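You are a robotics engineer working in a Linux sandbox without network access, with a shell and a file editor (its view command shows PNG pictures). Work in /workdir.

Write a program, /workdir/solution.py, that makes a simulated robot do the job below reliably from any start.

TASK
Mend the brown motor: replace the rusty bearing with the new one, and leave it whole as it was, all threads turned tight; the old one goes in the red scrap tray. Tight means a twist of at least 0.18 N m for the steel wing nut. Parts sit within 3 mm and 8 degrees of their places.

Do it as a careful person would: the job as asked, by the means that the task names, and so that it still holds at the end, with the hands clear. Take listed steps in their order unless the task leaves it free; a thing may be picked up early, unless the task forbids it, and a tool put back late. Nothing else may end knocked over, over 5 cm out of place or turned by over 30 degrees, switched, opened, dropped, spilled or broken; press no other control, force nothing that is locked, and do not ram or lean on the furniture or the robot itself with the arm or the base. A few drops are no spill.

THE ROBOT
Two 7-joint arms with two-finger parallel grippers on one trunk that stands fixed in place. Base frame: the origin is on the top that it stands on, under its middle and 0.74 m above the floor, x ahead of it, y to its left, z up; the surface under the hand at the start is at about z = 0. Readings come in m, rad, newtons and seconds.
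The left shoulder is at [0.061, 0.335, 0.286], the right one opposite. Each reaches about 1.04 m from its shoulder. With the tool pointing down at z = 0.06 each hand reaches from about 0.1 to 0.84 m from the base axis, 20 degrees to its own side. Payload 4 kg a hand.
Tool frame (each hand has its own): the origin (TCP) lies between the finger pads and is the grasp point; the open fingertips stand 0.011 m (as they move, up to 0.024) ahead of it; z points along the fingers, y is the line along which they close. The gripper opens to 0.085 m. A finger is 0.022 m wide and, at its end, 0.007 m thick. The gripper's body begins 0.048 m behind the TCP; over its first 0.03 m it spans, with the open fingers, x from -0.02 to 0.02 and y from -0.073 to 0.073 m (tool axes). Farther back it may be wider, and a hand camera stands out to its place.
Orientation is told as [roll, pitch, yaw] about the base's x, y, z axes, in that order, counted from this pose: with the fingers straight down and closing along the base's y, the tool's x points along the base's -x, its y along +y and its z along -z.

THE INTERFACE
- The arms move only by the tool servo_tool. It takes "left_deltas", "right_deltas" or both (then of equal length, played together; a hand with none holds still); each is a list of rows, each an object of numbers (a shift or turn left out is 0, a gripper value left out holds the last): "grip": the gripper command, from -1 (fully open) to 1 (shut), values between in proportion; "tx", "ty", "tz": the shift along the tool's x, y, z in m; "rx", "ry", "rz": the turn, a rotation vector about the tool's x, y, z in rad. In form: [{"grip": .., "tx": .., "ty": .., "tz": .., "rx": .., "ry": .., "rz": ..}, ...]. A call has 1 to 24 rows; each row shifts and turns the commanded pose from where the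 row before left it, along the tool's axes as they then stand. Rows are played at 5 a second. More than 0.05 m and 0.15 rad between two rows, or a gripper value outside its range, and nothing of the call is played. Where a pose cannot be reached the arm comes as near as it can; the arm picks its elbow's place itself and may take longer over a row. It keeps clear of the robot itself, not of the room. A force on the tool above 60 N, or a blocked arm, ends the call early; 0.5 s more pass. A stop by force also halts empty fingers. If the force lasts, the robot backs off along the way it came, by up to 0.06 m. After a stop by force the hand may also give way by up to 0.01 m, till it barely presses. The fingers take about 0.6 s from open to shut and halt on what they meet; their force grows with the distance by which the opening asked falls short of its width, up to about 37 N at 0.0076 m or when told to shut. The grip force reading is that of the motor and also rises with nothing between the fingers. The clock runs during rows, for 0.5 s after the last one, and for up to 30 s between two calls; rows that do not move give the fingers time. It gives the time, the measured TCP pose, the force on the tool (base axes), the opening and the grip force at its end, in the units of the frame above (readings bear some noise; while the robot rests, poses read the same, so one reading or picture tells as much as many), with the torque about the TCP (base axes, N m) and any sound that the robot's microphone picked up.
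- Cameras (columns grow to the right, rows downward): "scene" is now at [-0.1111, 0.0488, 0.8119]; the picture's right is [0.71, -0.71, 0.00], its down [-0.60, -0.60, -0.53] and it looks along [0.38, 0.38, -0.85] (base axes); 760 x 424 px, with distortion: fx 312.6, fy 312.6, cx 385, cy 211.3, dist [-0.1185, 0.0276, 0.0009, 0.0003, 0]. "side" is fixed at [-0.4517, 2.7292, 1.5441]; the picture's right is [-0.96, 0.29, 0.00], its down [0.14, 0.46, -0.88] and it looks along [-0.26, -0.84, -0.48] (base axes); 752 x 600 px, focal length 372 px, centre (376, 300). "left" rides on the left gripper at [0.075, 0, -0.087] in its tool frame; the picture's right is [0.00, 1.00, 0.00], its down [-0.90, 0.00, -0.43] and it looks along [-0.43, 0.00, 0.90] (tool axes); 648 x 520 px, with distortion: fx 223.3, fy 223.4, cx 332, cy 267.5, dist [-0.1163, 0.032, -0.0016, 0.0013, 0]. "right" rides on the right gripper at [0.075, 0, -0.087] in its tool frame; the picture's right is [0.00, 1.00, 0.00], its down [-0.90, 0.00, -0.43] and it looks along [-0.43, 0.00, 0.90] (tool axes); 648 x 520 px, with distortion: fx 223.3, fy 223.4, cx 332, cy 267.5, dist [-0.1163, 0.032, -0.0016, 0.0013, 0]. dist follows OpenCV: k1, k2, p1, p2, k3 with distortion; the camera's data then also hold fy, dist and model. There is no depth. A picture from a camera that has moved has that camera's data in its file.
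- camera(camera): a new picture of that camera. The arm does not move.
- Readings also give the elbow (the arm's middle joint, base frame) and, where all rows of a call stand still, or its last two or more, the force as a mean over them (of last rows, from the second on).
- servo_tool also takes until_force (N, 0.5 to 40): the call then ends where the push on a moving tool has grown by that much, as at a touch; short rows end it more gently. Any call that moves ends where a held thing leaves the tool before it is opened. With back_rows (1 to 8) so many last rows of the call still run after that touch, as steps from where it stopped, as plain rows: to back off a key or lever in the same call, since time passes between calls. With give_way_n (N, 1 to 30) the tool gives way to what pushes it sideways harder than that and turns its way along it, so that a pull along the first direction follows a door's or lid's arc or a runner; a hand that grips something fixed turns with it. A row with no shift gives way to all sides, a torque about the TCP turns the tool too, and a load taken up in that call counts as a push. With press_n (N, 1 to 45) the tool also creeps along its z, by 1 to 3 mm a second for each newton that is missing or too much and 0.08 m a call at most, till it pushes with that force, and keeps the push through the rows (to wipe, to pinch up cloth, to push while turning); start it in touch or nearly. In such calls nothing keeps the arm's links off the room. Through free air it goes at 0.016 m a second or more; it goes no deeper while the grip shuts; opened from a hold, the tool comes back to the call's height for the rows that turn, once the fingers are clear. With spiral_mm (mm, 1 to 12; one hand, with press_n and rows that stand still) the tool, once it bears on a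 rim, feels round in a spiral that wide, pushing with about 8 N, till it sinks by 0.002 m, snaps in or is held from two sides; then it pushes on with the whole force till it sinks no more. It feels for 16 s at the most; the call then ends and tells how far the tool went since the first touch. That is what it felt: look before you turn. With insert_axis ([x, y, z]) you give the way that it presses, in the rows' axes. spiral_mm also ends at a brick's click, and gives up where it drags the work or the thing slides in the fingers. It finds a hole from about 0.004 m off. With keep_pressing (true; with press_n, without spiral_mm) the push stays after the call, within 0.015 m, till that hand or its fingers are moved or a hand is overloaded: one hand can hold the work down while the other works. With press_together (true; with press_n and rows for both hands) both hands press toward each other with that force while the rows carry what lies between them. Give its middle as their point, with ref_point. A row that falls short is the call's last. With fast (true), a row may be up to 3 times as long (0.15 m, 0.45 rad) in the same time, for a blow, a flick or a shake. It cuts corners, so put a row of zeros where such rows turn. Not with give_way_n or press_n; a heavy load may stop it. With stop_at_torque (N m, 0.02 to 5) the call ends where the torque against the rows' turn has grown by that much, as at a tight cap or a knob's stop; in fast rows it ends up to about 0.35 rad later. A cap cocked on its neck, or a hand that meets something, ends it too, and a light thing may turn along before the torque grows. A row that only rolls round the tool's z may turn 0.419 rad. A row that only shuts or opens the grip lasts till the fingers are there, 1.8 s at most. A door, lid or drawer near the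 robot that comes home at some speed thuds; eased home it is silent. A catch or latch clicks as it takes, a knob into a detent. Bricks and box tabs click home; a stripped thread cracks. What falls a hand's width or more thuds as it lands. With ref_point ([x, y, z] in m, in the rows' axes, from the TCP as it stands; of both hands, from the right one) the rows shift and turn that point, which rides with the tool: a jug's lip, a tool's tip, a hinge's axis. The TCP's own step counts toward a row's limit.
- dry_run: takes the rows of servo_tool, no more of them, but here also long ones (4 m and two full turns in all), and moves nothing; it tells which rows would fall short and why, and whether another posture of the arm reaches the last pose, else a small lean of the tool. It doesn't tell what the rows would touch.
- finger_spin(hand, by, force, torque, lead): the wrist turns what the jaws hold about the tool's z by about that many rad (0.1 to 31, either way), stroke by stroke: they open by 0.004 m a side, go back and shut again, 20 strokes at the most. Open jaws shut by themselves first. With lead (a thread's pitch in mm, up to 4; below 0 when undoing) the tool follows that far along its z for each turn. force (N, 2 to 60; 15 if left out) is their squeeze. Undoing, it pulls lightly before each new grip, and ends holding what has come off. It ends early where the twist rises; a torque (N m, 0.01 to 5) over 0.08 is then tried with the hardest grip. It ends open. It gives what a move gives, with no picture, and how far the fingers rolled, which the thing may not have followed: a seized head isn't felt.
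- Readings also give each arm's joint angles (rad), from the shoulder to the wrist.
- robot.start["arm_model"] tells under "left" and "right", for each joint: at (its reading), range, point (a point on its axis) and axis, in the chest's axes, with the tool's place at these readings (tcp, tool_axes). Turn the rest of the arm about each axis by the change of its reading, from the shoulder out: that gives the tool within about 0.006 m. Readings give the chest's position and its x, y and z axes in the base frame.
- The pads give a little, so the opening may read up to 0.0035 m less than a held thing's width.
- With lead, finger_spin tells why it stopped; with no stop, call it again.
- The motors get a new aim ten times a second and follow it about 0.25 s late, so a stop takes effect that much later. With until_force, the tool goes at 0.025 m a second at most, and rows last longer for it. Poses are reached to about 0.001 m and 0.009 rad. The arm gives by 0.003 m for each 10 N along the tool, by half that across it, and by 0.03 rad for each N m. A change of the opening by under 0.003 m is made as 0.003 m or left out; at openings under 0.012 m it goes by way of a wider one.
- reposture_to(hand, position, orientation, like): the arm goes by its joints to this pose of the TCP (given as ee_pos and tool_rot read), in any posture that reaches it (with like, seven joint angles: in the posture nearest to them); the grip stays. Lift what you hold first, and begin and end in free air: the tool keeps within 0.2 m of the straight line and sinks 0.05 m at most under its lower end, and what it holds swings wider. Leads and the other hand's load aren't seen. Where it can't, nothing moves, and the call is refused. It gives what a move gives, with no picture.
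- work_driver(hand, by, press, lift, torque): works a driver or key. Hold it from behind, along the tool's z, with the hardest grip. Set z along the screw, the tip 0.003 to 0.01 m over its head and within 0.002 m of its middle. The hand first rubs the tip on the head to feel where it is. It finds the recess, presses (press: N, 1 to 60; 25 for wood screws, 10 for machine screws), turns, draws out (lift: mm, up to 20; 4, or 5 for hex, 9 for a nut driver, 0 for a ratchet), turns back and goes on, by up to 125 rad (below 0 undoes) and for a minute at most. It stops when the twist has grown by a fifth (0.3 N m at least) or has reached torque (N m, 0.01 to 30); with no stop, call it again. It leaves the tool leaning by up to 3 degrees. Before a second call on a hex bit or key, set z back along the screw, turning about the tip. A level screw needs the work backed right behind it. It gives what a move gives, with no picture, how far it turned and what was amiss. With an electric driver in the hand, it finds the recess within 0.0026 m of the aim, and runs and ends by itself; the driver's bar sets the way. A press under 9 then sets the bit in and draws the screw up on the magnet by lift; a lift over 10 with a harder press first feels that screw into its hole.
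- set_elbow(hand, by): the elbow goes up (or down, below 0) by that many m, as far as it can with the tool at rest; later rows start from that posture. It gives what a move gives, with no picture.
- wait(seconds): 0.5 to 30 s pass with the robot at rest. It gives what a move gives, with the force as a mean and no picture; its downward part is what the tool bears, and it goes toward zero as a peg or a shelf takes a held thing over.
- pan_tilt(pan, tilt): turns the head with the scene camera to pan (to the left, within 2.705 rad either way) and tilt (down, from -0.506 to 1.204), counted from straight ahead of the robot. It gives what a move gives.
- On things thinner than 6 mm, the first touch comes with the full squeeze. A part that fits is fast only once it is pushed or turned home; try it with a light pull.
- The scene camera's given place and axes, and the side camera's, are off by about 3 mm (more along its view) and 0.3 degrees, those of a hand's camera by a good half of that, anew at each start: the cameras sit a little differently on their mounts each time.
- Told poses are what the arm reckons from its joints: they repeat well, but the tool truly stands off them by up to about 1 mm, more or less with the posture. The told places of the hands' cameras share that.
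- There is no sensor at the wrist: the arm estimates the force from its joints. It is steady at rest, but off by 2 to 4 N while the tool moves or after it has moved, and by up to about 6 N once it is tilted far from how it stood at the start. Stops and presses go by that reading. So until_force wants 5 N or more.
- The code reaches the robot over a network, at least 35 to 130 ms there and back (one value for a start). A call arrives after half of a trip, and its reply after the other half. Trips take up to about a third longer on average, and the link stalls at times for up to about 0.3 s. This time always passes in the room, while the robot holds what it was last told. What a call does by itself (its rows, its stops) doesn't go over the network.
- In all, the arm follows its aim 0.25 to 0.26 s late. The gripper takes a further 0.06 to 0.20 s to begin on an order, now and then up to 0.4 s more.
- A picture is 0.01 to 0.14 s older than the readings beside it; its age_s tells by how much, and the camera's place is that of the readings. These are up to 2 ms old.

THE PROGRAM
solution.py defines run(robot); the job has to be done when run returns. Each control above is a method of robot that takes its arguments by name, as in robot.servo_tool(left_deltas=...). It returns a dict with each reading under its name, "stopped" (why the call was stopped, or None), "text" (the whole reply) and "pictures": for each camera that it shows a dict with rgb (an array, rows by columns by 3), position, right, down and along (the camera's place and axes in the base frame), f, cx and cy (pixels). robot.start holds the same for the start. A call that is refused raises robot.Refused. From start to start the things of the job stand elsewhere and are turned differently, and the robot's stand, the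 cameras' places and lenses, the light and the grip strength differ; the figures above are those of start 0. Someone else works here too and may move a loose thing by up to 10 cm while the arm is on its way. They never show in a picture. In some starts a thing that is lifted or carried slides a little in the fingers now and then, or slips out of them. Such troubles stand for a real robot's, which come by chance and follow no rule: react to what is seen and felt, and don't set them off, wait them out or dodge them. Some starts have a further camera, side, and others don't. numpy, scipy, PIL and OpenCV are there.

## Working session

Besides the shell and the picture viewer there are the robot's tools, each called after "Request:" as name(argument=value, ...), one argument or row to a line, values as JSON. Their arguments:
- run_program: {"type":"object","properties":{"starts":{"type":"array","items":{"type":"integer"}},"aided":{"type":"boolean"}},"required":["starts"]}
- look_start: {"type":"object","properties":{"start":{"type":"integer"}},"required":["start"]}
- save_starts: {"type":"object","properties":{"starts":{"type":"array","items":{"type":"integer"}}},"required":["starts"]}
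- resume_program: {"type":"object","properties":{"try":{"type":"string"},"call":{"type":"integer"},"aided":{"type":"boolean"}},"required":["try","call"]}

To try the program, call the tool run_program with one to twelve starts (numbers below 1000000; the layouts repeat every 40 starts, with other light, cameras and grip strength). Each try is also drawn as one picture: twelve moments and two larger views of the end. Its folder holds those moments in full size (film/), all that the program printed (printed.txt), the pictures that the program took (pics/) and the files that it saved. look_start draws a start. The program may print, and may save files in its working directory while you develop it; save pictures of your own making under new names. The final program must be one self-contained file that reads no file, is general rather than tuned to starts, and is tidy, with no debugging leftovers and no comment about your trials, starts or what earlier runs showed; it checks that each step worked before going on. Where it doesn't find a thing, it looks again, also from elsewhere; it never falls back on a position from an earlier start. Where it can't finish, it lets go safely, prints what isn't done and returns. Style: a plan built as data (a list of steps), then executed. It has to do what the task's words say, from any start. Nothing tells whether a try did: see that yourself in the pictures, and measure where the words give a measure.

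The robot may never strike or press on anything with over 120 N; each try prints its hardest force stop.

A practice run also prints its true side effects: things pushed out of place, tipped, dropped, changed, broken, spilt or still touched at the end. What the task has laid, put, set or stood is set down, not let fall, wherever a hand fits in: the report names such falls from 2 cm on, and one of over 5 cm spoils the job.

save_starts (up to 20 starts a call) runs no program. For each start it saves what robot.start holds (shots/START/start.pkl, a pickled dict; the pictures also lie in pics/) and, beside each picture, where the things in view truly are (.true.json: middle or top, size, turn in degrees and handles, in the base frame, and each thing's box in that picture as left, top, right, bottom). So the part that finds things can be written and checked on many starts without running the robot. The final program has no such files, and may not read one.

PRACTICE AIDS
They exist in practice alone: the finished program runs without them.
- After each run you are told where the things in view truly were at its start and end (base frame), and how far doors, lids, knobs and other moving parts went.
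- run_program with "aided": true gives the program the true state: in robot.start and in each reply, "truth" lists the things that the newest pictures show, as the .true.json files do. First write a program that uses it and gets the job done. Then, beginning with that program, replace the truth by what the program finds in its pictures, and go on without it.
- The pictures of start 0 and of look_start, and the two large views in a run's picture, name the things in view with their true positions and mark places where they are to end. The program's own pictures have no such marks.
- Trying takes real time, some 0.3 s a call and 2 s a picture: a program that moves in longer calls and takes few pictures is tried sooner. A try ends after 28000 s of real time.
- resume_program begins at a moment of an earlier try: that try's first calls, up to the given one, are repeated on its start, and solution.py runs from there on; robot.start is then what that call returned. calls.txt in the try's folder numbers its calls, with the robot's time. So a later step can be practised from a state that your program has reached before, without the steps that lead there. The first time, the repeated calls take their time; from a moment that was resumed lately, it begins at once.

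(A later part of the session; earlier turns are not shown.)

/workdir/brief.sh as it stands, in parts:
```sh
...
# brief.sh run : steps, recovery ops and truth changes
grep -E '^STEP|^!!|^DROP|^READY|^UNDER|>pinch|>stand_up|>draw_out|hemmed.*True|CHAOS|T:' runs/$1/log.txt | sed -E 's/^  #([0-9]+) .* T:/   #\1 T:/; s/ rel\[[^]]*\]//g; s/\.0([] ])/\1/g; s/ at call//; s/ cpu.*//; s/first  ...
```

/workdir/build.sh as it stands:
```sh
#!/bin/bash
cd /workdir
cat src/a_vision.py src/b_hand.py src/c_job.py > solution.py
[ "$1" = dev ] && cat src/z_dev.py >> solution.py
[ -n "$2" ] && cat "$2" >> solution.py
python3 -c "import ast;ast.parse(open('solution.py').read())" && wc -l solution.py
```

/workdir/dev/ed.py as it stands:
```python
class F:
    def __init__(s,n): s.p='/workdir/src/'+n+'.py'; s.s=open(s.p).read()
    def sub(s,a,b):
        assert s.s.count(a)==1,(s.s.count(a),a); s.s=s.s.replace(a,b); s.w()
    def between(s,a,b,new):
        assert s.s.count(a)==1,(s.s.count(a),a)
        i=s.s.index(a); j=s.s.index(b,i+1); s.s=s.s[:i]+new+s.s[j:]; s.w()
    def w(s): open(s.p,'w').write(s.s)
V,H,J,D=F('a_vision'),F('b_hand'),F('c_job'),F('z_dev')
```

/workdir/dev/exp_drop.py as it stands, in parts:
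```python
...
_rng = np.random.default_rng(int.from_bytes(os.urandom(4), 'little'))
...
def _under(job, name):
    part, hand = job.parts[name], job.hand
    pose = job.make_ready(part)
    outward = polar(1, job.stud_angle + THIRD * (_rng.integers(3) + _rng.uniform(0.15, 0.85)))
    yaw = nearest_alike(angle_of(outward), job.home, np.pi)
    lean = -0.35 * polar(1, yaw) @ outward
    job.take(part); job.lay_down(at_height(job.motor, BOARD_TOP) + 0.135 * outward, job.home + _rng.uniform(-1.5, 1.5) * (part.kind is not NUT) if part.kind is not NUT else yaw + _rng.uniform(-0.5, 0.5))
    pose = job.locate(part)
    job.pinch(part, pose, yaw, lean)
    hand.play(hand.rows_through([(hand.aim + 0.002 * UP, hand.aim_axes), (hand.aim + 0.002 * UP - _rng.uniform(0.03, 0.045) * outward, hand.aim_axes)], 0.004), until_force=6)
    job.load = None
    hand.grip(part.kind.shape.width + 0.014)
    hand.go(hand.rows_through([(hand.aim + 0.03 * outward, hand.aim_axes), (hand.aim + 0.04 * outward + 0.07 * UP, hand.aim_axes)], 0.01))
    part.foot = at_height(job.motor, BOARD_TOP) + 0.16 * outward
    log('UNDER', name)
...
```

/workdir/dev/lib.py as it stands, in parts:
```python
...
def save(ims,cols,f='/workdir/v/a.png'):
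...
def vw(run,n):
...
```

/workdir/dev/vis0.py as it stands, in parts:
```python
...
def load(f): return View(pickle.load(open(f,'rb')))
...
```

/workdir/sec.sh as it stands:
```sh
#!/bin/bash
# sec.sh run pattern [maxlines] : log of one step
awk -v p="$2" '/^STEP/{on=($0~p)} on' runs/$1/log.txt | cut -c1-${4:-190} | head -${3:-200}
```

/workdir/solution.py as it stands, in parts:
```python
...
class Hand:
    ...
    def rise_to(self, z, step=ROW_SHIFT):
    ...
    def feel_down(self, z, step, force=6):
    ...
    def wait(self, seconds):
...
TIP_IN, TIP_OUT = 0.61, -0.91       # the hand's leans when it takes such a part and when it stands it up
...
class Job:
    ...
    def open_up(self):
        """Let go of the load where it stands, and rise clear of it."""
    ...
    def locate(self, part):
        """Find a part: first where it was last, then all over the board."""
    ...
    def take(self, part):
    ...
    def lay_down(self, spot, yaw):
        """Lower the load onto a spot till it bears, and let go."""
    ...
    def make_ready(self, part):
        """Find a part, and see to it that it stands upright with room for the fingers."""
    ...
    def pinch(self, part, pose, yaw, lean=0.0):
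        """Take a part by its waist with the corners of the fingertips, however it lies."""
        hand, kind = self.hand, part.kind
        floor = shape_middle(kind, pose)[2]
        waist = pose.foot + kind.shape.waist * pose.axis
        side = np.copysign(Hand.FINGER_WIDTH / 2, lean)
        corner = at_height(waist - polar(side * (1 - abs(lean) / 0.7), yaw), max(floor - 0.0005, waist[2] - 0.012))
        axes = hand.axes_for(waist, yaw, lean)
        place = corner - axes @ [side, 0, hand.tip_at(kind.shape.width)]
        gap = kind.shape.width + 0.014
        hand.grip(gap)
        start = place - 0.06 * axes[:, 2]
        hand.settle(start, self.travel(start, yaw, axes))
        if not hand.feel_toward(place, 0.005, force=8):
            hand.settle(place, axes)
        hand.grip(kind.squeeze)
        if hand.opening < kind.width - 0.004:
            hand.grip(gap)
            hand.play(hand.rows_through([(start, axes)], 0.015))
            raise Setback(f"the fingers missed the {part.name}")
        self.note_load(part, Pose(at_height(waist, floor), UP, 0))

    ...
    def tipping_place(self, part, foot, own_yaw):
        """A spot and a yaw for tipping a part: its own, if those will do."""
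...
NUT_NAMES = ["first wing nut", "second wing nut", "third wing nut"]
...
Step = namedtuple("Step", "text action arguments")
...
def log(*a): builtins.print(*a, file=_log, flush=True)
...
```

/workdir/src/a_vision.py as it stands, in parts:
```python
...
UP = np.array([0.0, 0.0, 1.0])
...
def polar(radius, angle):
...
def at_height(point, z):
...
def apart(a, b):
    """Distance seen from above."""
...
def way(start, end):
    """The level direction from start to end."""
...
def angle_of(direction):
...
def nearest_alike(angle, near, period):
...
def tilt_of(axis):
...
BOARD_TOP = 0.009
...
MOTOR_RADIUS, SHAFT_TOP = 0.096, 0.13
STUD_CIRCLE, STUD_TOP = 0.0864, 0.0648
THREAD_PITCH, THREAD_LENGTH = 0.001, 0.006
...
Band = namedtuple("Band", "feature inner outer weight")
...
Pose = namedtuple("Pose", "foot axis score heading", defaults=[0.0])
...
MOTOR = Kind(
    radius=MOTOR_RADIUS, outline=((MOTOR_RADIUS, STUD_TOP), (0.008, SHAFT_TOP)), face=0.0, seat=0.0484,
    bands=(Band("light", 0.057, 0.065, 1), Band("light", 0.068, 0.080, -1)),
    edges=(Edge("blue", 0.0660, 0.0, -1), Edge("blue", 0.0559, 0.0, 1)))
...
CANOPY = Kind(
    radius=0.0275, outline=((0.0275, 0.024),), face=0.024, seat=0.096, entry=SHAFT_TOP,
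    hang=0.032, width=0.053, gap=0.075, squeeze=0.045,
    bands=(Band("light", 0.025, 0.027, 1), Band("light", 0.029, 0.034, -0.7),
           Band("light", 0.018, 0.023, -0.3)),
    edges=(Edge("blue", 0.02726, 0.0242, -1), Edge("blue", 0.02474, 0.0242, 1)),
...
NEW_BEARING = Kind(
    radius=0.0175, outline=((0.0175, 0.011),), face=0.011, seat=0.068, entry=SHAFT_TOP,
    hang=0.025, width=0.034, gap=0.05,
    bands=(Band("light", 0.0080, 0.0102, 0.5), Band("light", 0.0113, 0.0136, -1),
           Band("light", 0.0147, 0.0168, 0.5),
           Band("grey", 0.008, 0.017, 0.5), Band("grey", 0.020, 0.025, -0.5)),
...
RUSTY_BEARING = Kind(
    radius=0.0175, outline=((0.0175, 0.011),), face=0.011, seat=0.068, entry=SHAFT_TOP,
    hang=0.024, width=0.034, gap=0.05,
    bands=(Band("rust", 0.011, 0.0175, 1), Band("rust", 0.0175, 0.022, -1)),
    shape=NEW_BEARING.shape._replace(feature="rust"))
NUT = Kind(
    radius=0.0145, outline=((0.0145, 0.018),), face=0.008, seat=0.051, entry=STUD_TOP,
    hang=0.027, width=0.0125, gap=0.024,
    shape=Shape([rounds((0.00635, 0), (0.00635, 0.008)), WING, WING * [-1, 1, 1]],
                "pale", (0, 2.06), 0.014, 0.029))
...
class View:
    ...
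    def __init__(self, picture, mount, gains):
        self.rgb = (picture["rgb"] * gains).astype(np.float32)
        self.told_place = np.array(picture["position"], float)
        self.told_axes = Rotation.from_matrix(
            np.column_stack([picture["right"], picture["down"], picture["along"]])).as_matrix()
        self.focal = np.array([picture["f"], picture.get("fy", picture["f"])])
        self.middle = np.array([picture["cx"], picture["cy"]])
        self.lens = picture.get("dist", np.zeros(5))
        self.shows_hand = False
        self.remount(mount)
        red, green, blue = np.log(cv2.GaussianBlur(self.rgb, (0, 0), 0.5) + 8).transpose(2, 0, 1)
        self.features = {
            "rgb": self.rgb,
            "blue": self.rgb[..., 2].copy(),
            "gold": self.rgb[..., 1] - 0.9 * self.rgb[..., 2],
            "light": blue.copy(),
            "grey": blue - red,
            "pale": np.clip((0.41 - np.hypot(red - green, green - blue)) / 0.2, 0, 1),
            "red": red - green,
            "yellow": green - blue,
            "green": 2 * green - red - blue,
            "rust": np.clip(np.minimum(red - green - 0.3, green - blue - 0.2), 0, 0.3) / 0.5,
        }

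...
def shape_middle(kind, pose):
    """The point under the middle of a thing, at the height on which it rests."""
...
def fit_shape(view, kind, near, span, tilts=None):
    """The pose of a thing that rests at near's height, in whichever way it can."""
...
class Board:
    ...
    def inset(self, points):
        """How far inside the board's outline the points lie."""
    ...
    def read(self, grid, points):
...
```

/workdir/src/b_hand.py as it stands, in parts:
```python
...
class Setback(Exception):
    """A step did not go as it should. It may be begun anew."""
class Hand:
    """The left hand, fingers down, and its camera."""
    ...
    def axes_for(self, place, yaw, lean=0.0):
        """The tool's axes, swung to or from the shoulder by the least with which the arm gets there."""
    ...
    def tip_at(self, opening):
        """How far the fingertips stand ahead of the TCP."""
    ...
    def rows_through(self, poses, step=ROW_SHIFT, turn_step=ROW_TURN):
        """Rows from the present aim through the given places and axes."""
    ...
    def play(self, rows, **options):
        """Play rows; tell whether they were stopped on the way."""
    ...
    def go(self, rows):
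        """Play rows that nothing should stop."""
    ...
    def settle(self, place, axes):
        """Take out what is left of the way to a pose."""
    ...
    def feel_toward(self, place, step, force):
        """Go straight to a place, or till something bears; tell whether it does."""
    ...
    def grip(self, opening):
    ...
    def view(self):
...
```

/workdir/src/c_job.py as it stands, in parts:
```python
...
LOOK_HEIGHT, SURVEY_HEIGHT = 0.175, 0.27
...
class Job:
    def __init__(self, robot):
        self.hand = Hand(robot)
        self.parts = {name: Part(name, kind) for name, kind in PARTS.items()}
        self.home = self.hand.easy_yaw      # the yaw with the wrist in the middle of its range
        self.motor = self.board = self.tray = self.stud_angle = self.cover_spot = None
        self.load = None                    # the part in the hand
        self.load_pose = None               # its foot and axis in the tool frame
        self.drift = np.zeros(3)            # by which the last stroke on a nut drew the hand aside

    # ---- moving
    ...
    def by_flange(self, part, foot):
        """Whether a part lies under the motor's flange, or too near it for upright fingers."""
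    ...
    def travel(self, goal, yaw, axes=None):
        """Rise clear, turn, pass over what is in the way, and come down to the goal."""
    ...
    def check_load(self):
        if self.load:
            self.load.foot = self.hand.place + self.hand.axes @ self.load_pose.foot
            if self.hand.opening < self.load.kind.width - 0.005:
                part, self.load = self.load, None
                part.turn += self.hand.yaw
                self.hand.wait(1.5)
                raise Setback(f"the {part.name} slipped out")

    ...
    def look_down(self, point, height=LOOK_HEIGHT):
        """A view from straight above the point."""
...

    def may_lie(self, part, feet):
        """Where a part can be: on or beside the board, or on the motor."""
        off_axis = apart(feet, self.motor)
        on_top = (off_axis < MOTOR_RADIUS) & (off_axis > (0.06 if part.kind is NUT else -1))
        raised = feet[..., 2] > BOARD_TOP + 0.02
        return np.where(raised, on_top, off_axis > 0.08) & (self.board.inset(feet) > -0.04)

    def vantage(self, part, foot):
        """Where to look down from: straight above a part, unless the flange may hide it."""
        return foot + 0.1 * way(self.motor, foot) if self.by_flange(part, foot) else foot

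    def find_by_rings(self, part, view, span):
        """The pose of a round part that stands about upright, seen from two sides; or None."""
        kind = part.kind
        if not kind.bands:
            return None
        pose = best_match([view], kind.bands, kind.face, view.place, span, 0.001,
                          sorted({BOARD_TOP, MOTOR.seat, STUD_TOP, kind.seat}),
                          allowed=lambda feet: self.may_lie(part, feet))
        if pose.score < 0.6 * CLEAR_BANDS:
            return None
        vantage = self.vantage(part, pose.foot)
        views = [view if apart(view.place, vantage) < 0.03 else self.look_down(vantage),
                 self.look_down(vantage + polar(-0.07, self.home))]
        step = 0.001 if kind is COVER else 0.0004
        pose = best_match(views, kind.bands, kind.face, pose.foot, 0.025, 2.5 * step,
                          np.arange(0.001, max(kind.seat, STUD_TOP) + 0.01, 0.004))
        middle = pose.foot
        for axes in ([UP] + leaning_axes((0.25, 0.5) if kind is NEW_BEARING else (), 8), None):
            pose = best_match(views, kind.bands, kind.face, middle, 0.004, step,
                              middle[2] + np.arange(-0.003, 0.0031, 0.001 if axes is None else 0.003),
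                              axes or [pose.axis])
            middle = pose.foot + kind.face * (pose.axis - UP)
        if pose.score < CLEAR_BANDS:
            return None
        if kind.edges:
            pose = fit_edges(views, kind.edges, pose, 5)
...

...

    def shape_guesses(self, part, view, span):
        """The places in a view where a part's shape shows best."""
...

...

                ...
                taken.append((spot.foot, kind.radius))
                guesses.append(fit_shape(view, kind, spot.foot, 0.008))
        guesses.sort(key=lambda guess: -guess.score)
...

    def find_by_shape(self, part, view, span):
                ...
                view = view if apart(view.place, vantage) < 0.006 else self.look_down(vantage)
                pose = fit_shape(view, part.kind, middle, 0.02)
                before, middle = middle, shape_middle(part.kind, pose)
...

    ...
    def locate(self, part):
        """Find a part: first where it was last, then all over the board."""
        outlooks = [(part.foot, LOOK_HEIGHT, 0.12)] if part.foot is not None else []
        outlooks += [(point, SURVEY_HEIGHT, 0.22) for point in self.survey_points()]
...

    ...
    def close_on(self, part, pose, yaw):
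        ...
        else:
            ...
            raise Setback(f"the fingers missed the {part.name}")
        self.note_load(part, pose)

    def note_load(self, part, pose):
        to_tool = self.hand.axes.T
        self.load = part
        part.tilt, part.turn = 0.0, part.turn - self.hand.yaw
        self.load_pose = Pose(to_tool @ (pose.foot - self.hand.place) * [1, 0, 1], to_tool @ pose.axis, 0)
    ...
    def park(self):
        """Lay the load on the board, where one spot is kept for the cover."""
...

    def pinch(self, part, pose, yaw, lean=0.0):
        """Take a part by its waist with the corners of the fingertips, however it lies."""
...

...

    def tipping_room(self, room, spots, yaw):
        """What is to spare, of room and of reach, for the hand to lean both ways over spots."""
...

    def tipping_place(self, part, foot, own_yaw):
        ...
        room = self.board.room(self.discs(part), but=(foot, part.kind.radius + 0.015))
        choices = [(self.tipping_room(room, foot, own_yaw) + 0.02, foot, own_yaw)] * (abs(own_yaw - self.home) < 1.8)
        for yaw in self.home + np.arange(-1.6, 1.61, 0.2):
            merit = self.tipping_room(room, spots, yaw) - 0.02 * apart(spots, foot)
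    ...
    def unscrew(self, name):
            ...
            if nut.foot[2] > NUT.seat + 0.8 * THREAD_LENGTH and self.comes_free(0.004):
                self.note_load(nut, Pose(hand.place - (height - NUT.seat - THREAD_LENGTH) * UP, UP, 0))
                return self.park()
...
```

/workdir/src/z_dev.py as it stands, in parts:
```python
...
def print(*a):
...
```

View /workdir/v/a.png

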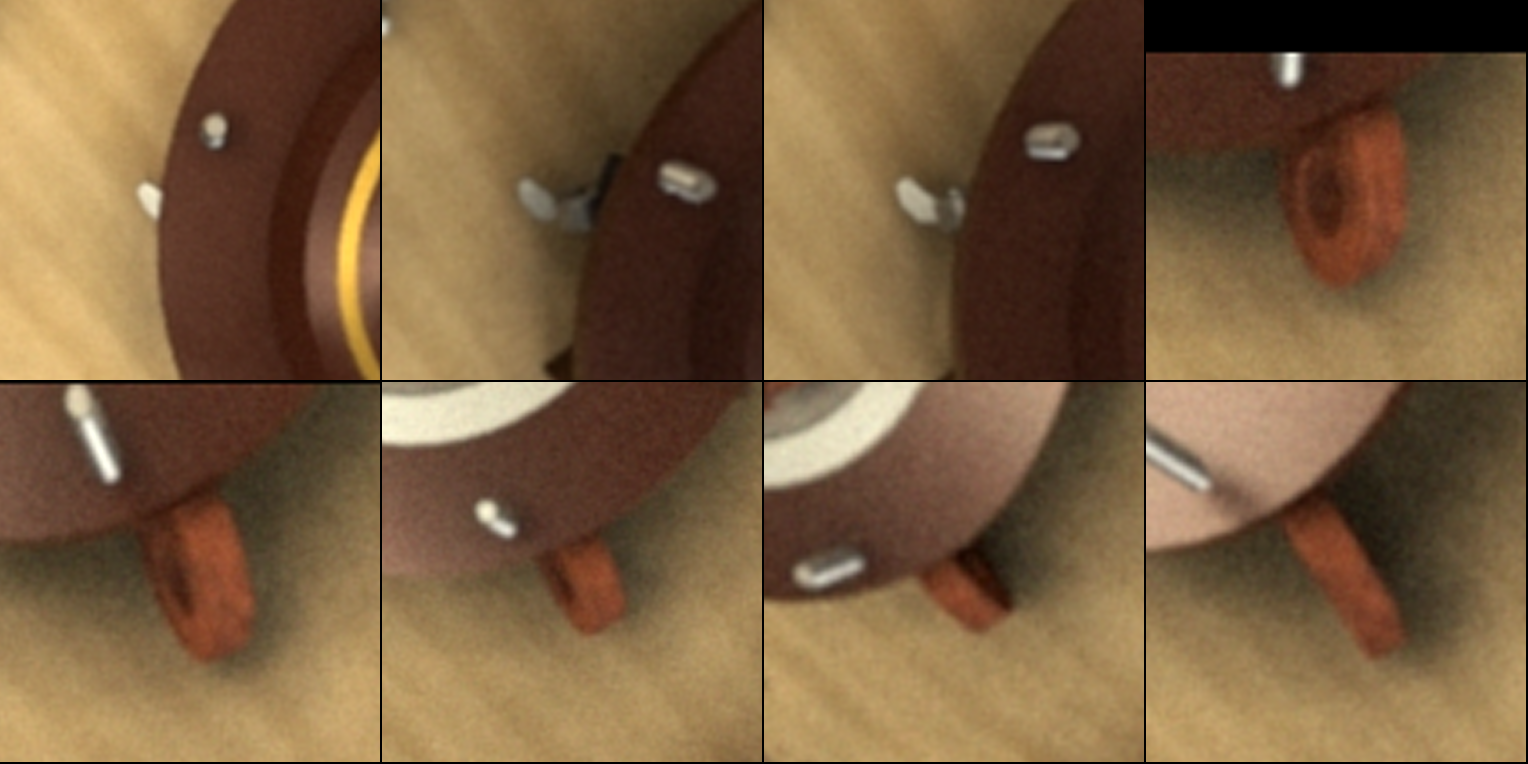

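```bash
cd /workdir && cat > /tmp/a.py <<'E'
exec(open('/workdir/dev/lib.py').read())
ims=[]
r='019_start1'
c=np.array([0.395,0.517,0.027])
for i in (90,91,92,94):
    v=vw(r,i)
    v.features['rust']=v.features['rust']/0.6
    p=fit_shape(v,RUSTY_BEARING,at_height(c,0.009),0.02)
    print(i,shape_middle(RUSTY_BEARING,p)*1e3,np.degrees(tilt_of(p.axis)),np.degrees(p.heading),p.score)
    if i in (91,92): ims+= [v.rgb,v.features['rust']*255]
save([cv2.resize(i[:330],None,fx=1,fy=1) for i in ims],2)
E
python3 /tmp/a.py; ./sec.sh 019_start18 'fit the new' 700 200 | awk '/CHAOS/{on=1} on' | grep -E 'fit_shape.*0.0200|fit_edges|>(close_on|pinch|lay_down|stand)|T:' | sed -E 's/^  #([0-9]+) .* T:/   #\1 T:/' | cut -c1-150 | head -12
```

```text
90 [400.25 515.     9.  ] 0.0 7.161972439135287 0.5117918252944946
91 [399.88 517.62   9.  ] 0.0 7.161972439135287 0.41593483090400696
92 [391.25 511.75   9.  ] 90.0 103.56760551217293 0.38051655888557434
94 [394.88 514.12   9.  ] 89.99999999999999 127.16197243913528 0.40639248490333557
   #313 T:newbea[491.0 550.0 129.0]t56y49 rel[5.6 -3.8 -40.2]
   #317 T:newbea[593.0 492.0 34.0]t86y157 rel[107.3 -61.7 -133.0]
   #318 T:newbea[575.0 469.0 15.0]t0y168 rel[89.9 -84.9 -159.8]
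 =fit_edges (v43 v44) . P([574.8 469.0 9.0] t0.0@0 s0.79 h0) 5 -> P([574.5 469.1 9.4] t0.7@-30 s1.00 h0)
 =fit_edges (v45) . P([484.9 552.6 48.4] t0.0@0 s1.10 h0) 2 -> P([484.7 553.3 48.4] t0.0@0 s1.00 h0)
 =fit_edges (v46 v47) . P([574.5 469.1 9.0] t0.0@0 s0.79 h0) 5 -> P([574.2 469.1 8.8] t1.3@-9 s1.00 h0)
 >close_on new bearing P([574.4 469.1 9.0] t0.0@0 s1.00 h0) -3.7670
 =fit_edges (v48) . P([574.6 469.9 34.8] t0.1@-36 s0.94 h0) 5 -> P([575.2 469.6 36.1] t0.3@-15 s1.00 h0)
 =fit_edges (v49) . P([484.7 553.4 141.1] t0.3@-15 s0.92 h0) 5 -> P([484.9 553.4 141.0] t0.4@-24 s0.98 h0)
 =fit_edges (v49) . P([484.7 553.3 48.4] t0.0@0 s0.92 h0) 2 -> P([484.9 553.5 48.4] t0.0@0 s0.77 h0)
 =fit_edges (v50 v51) . P([484.8 553.6 68.0] t0.0@0 s0.74 h0) 5 -> P([484.1 553.9 68.3] t2.8@-2 s0.82 h0)
```

View /workdir/v/a.png

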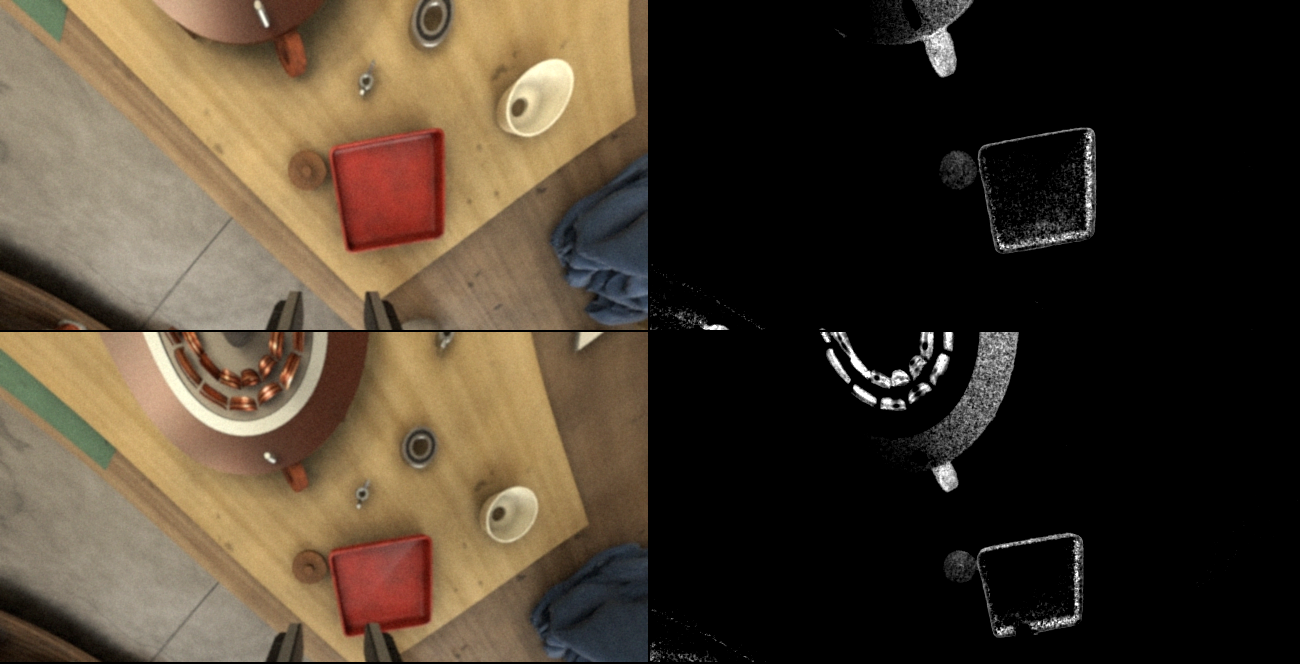

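```bash
cd /workdir && grep -h -A4 'held thing left' runs/01[5-9]*/log.txt | grep -v CHAOS | grep -A4 'stopped in row' | grep -E '^  #' | cut -c1-150 | head -24
```

```text
  #304 642s 9r  [531.3 714.1 130.8] r2,-5,2.932 F-0,-1,1 M-0.15 o0.0 stopped in row 9 (left hand): the held thing left the tool; the commanded pose is
  #305 643s 0r second=0.5 [531.3 714.1 130.8] r4,-7,2.932 F-1,-1,0 M-0.18 o0.0   T:stenut[578.0 778.0 15.0]t118y-176 rel[46.7 63.9 -115.8]
  #306 645s 0r second=1.5 [531.2 714.1 130.8] r4,-7,2.932 F-1,-1,0 M-0.18 o0.0  
  #147 249s 5r  [432.0 345.4 209.6] r-87,30,3.014 F1,-1,-4 M-0.13 o0.0 stopped in row 4 (left hand): the held thing left the tool; the commanded pose 
  #131 243s 3r  [401.1 534.3 103.6] r-2,0,-2.363 F-0,0,-1 M-0.08 o0.0 stopped in row 3 (left hand): the held thing left the tool; the commanded pose i
  #133 246s 0r second=1.5 [401.1 534.3 103.6] r0,0,-2.363 F-0,0,-1 M-0.07 o0.0  
  #241 522s 7r  [518.2 588.6 143.6] r0,0,-3.063 F-1,2,-2 M-0.16 o14.8 stopped in row 7 (left hand): the held thing left the tool; the commanded pose i
  #243 526s 0r second=1.5 [518.1 588.7 143.6] r0,2,-3.061 F-2,2,-1 M-0.29 o14.8  
  #295 595s 7r  [334.4 556.1 60.6] r0,-3,-3.069 F-0,1,-0 M0.03 o0.0 stopped in row 6 (left hand): the held thing left the tool; the commanded pose is 
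  #297 598s 0r second=1.5 [334.3 556.3 60.8] r2,-1,-3.069 F-0,1,-0 M0.05 o0.0  
  #347 695s 3r  [650.0 605.6 68.6] r0,-2,-2.862 F-0,1,-3 M-0.01 o0.0 stopped in row 3 (left hand): the held thing left the tool; the commanded pose is
  #349 698s 0r second=1.5 [649.9 605.6 68.5] r0,-2,-2.864 F-0,1,-3 M0.00 o0.0  
  #82 109s 4r  [507.1 639.1 123.4] r0,3,-2.344 F1,1,-1 M-0.01 o0.0 stopped in row 4 (left hand): the held thing left the tool; the commanded pose is n
  #84 112s 0r second=1.5 [507.1 639.1 123.3] r0,2,-2.344 F0,1,-0 M0.02 o0.0  
  #500 840s 13r  [545.2 532.1 154.1] r5,5,-1.799 F-1,1,-0 M0.10 o0.0 stopped in row 7 (left hand): the held thing left the tool; the commanded pose is
  #502 843s 0r second=1.5 [545.3 531.7 154.2] r0,3,-1.799 F-1,0,-1 M0.18 o0.0  
  #679 1140s 9r  [522.3 665.9 104.3] r-5,-2,2.833 F1,1,0 M0.22 o0.0 stopped in row 5 (left hand): the held thing left the tool; the commanded pose is 
  #681 1144s 0r second=1.5 [522.3 666.0 104.3] r-2,-2,2.833 F1,2,-0 M0.18 o0.0  
```

```bash
cd /workdir && cat > /tmp/e.py <<'E'
exec(open('/workdir/dev/ed.py').read())
V.sub('green - blue - 0.2), 0, 0.3) / 0.5,','green - blue - 0.2) / 0.3, 0, 1),')
V.sub('bands=(Band("rust", 0.011, 0.0175, 1), Band("rust", 0.0175, 0.022, -1)),','bands=(Band("rust", 0.011, 0.0175, 0.6), Band("rust", 0.0175, 0.022, -0.6)),')
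J.sub("""        self.load_pose = None               # its foot and axis in the tool frame
""","""        self.load_pose = None               # its foot and axis in the tool frame
        self.least_opening = None           # under which the fingers have lost it
""")
J.sub("if self.hand.opening < self.load.kind.width - 0.005:","if self.hand.opening < self.least_opening:")
J.between("    def may_lie(self","    def vantage",'''    def may_lie(self, part, feet):
        """Where a part can be: on or beside the board, on the motor, or stuck on the shaft's end."""
        off_axis, height = apart(feet, self.motor), feet[..., 2]
        on_top = off_axis < np.where(height > SHAFT_TOP - 0.02, 0.015, MOTOR_RADIUS)
        on_top &= off_axis > (0.06 if part.kind is NUT else -1)
        return np.where(height > BOARD_TOP + 0.02, on_top, off_axis > 0.078) & (self.board.inset(feet) > -0.04)

''')
J.sub("sorted({BOARD_TOP, MOTOR.seat, STUD_TOP, kind.seat}),","{BOARD_TOP, MOTOR.seat, STUD_TOP, kind.seat, kind.entry - 0.004},")
J.sub("""        views = [view if apart(view.place, vantage) < 0.03 else self.look_down(vantage),
                 self.look_down(vantage + polar(-0.07, self.home))]
""","""        views = [view if apart(view.place, vantage) < 0.03 else self.look_down(vantage)]
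        views.append(self.look_down(vantage + polar(0.28 * (pose.foot[2] - views[0].place[2]), self.home)))
""")
J.sub("np.arange(0.001, max(kind.seat, STUD_TOP) + 0.01, 0.004))","np.arange(0.001, max(kind.seat, STUD_TOP, pose.foot[2]) + 0.01, 0.004))")
J.sub("if kind is NEW_BEARING else (), 8)","if kind in (NEW_BEARING, CANOPY) else (), 8)")
J.sub('''    def shape_guesses(self''','''    def shape_in(self, view, part, near, span):
        """A part's pose by its shape, with allowance for what the flange hides of it."""
        pose = fit_shape(view, part.kind, near, span)
        return pose._replace(score=pose.score / 0.7) if self.by_flange(part, pose.foot) else pose

    def shape_guesses(self''')
J.sub("guesses.append(fit_shape(view, kind, spot.foot, 0.008))","guesses.append(self.shape_in(view, part, spot.foot, 0.008))")
J.sub("pose = fit_shape(view, part.kind, middle, 0.02)","pose = self.shape_in(view, part, middle, 0.02)")
J.sub("outlooks = [(part.foot, LOOK_HEIGHT, 0.12)] if","outlooks = [(self.vantage(part, part.foot), LOOK_HEIGHT, 0.12)] if")
J.sub("""        self.note_load(part, pose)

    def note_load(self, part, pose):
        to_tool = self.hand.axes.T
        self.load = part
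""","""        self.note_load(part, pose, kind.width - 0.005)

    def note_load(self, part, pose, least_opening):
        to_tool = self.hand.axes.T
        self.load, self.least_opening = part, least_opening
""")
J.sub("self.note_load(nut, Pose(hand.place - (height - NUT.seat - THREAD_LENGTH) * UP, UP, 0))","self.note_load(nut, Pose(hand.place - (height - NUT.seat - THREAD_LENGTH) * UP, UP, 0), NUT.width / 2)")
J.between("    def pinch(self","    def tipping_room",'''    def pinch(self, part, pose, yaw, lean=0.0, aside=0.0):
        """Take a part by its waist with the corners of the fingertips, coming down aside of it if need be."""
        hand, kind = self.hand, part.kind
        floor = shape_middle(kind, pose)[2]
        waist = pose.foot + kind.shape.waist * pose.axis
        side = np.copysign(Hand.FINGER_WIDTH / 2, lean)
        corner = at_height(waist - polar(side * (1 - abs(lean) / 0.7), yaw), max(floor - 0.0005, waist[2] - 0.012))
        axes = hand.axes_for(waist, yaw, lean)
        place = corner - axes @ [side, 0, hand.tip_at(kind.shape.width)]
        gap = kind.shape.width + 0.014
        hand.grip(gap)
        start = place + aside - 0.06 * axes[:, 2]
        hand.settle(start, self.travel(start, yaw, axes))
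        if not hand.feel_toward(place + aside, 0.005, force=8) and not hand.feel_toward(place, 0.003, force=7):
            hand.settle(place, axes)
        hand.grip(kind.squeeze)
        if hand.opening < kind.squeeze + 0.002:
            hand.grip(gap)
            hand.play(hand.rows_through([(start, axes)], 0.015))
            raise Setback(f"the fingers missed the {part.name}")
        self.note_load(part, Pose(at_height(waist, floor) + hand.place - place, UP, 0), kind.squeeze + 0.002)

    def draw_out(self, part, pose):
        """Reach in under the flange, draw a part out and lay it in the open."""
        hand, outward = self.hand, way(self.motor, pose.foot)
        yaw = nearest_alike(angle_of(outward), self.home, 2 * np.pi)
        if abs(yaw - self.home) > 2.2:
            yaw = nearest_alike(yaw, self.home, np.pi)
        way_out = (MOTOR_RADIUS + 0.015 - apart(pose.foot, self.motor)) * outward
        self.pinch(part, pose, yaw, -0.5 * polar(1, yaw) @ outward, way_out)
        lifted = hand.aim + 0.003 * UP
        clear = lifted + way_out + part.kind.radius * outward
        hand.go(hand.rows_through([(lifted, hand.aim_axes), (clear, hand.aim_axes)], 0.005))
        self.park()

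''')
J.sub("""        choices = [(self.tipping_room(room, foot, own_yaw) + 0.02, foot, own_yaw)] * (abs(own_yaw - self.home) < 1.8)
""","""        choices = []
        if abs(own_yaw - self.home) < 1.8:
            choices.append((self.tipping_room(room, foot, own_yaw) + 0.02, foot, own_yaw))
""")
E
python3 /tmp/e.py && sed -n 40,70p dev/exp_drop.py; grep -n 'dataclass(frozen' -A2 src/a_vision.py; grep -h 'DRY' runs/*/log.txt | head -3
```

```text
N = NUT_NAMES[0]
PLAN = [Step("find the motor", Job.survey, ()), Step("nut off", Job.unscrew, (N,))]
for _i, (_h, _l) in enumerate([(0.065, 0), (0.03, 0.9), (0.03, 0.9)]):
    PLAN += [Step(f"drop nut {_i}", _drop, (N, _h, _l)), Step(f"ready nut {_i}", _ready, (N,))]
PLAN += [Step("nut under", _under, (N,)), Step("ready nut u", _ready, (N,)), Step("park nut", _park, (N,))]
PLAN += [Step("drop canopy", _drop, ("canopy", 0.04, 0.9)), Step("ready canopy", _ready, ("canopy",))]
TRIES = 2
104:@dataclass(frozen=True)
105-class Kind:
106-    radius: float
```

```bash
cd /workdir && cat > /tmp/e.py <<'E'
exec(open('/workdir/dev/ed.py').read())
V.sub('@dataclass(frozen=True)','@dataclass(frozen=True, eq=False)')
J.sub("Pose(at_height(waist, floor) + hand.place - place, UP, 0)","Pose(at_height(waist, floor), UP, 0)")
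s=open('/workdir/dev/exp_drop.py').read()
s=s[:s.index('N = NUT_NAMES[0]')]
s=s.replace("_rng.uniform(0.03, 0.045) * outward","_rng.uniform(0.04, 0.055) * outward").replace("lean = -0.35 * polar(1, yaw) @ outward","lean = -0.6 * polar(1, yaw) @ outward").replace("0.135 * outward","0.14 * outward").replace("part.foot = at_height(job.motor, BOARD_TOP) + 0.16 * outward","part.foot = at_height(job.motor, 0.07) + 0.12 * outward")
s+='''def _tip(job, name, times):
    part, hand = job.parts[name], job.hand
    pose = job.make_ready(part)
    spot, yaw = job.tipping_place(part, pose.foot, job.home + 3)
    job.take(part); job.lay_down(spot, yaw)
    for _ in range(times):
        pose = job.locate(part)
        job.pinch(part, pose, yaw, TIP_IN)
        hand.rise_to(BOARD_TOP + 0.06, 0.012)
        hand.settle(hand.aim, hand.axes_for(hand.aim, yaw, TIP_OUT))
        hand.feel_down(BOARD_TOP + 0.01, 0.003)
        job.open_up()
    pose = job.locate(part)
    job.pinch(part, pose, nearest_alike(pose.heading, job.home, np.pi))
    job.lay_down(spot + polar(0.02, _rng.uniform(0, 6.3)), job.home + _rng.uniform(-2.5, 2.5))
    log('DROPPED tipped', name, times)
def _jam(job, name):
    part, hand = job.parts[name], job.hand
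    job.take(part)
    place = at_height(job.motor, SHAFT_TOP + 0.006 + job.hang) + polar(_rng.uniform(0.001, 0.003), _rng.uniform(0, 6.3))
    hand.settle(place, job.travel(place, job.home))
    job.open_up(); hand.wait(1.5)
    log('DROPPED on shaft', name)
N, B, C = NUT_NAMES[0], "new bearing", "canopy"
PLAN = [Step("find the motor", Job.survey, ()), Step("canopy off", Job.take_off, (C,)),
        Step("tip canopy", _tip, (C, int(_rng.integers(1, 3)))), Step("ready canopy", _ready, (C,)),
        Step("jam canopy", _jam, (C,)), Step("canopy off 2", Job.take_off, (C,)),
        Step("jam bearing", _jam, (B,)), Step("bearing off", Job.take_off, (B,)),
        Step("tip bearing", _tip, (B, 1)), Step("ready bearing", _ready, (B,)),
        Step("bearing under", _under, (B,)), Step("ready bearing u", _ready, (B,)),
        Step("nut off", Job.unscrew, (N,)), Step("nut under", _under, (N,)), Step("ready nut u", _ready, (N,))]
TRIES = 3
_co2 = carry_out
def carry_out(robot, job, step):
    _co2(robot, job, step); return True
'''
open('/workdir/dev/exp_drop2.py','w').write(s)
E
python3 /tmp/e.py && ./build.sh dev dev/exp_drop2.py && python3 -m pyflakes solution.py 2>/dev/null | head
```

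```text
1651 solution.py
```

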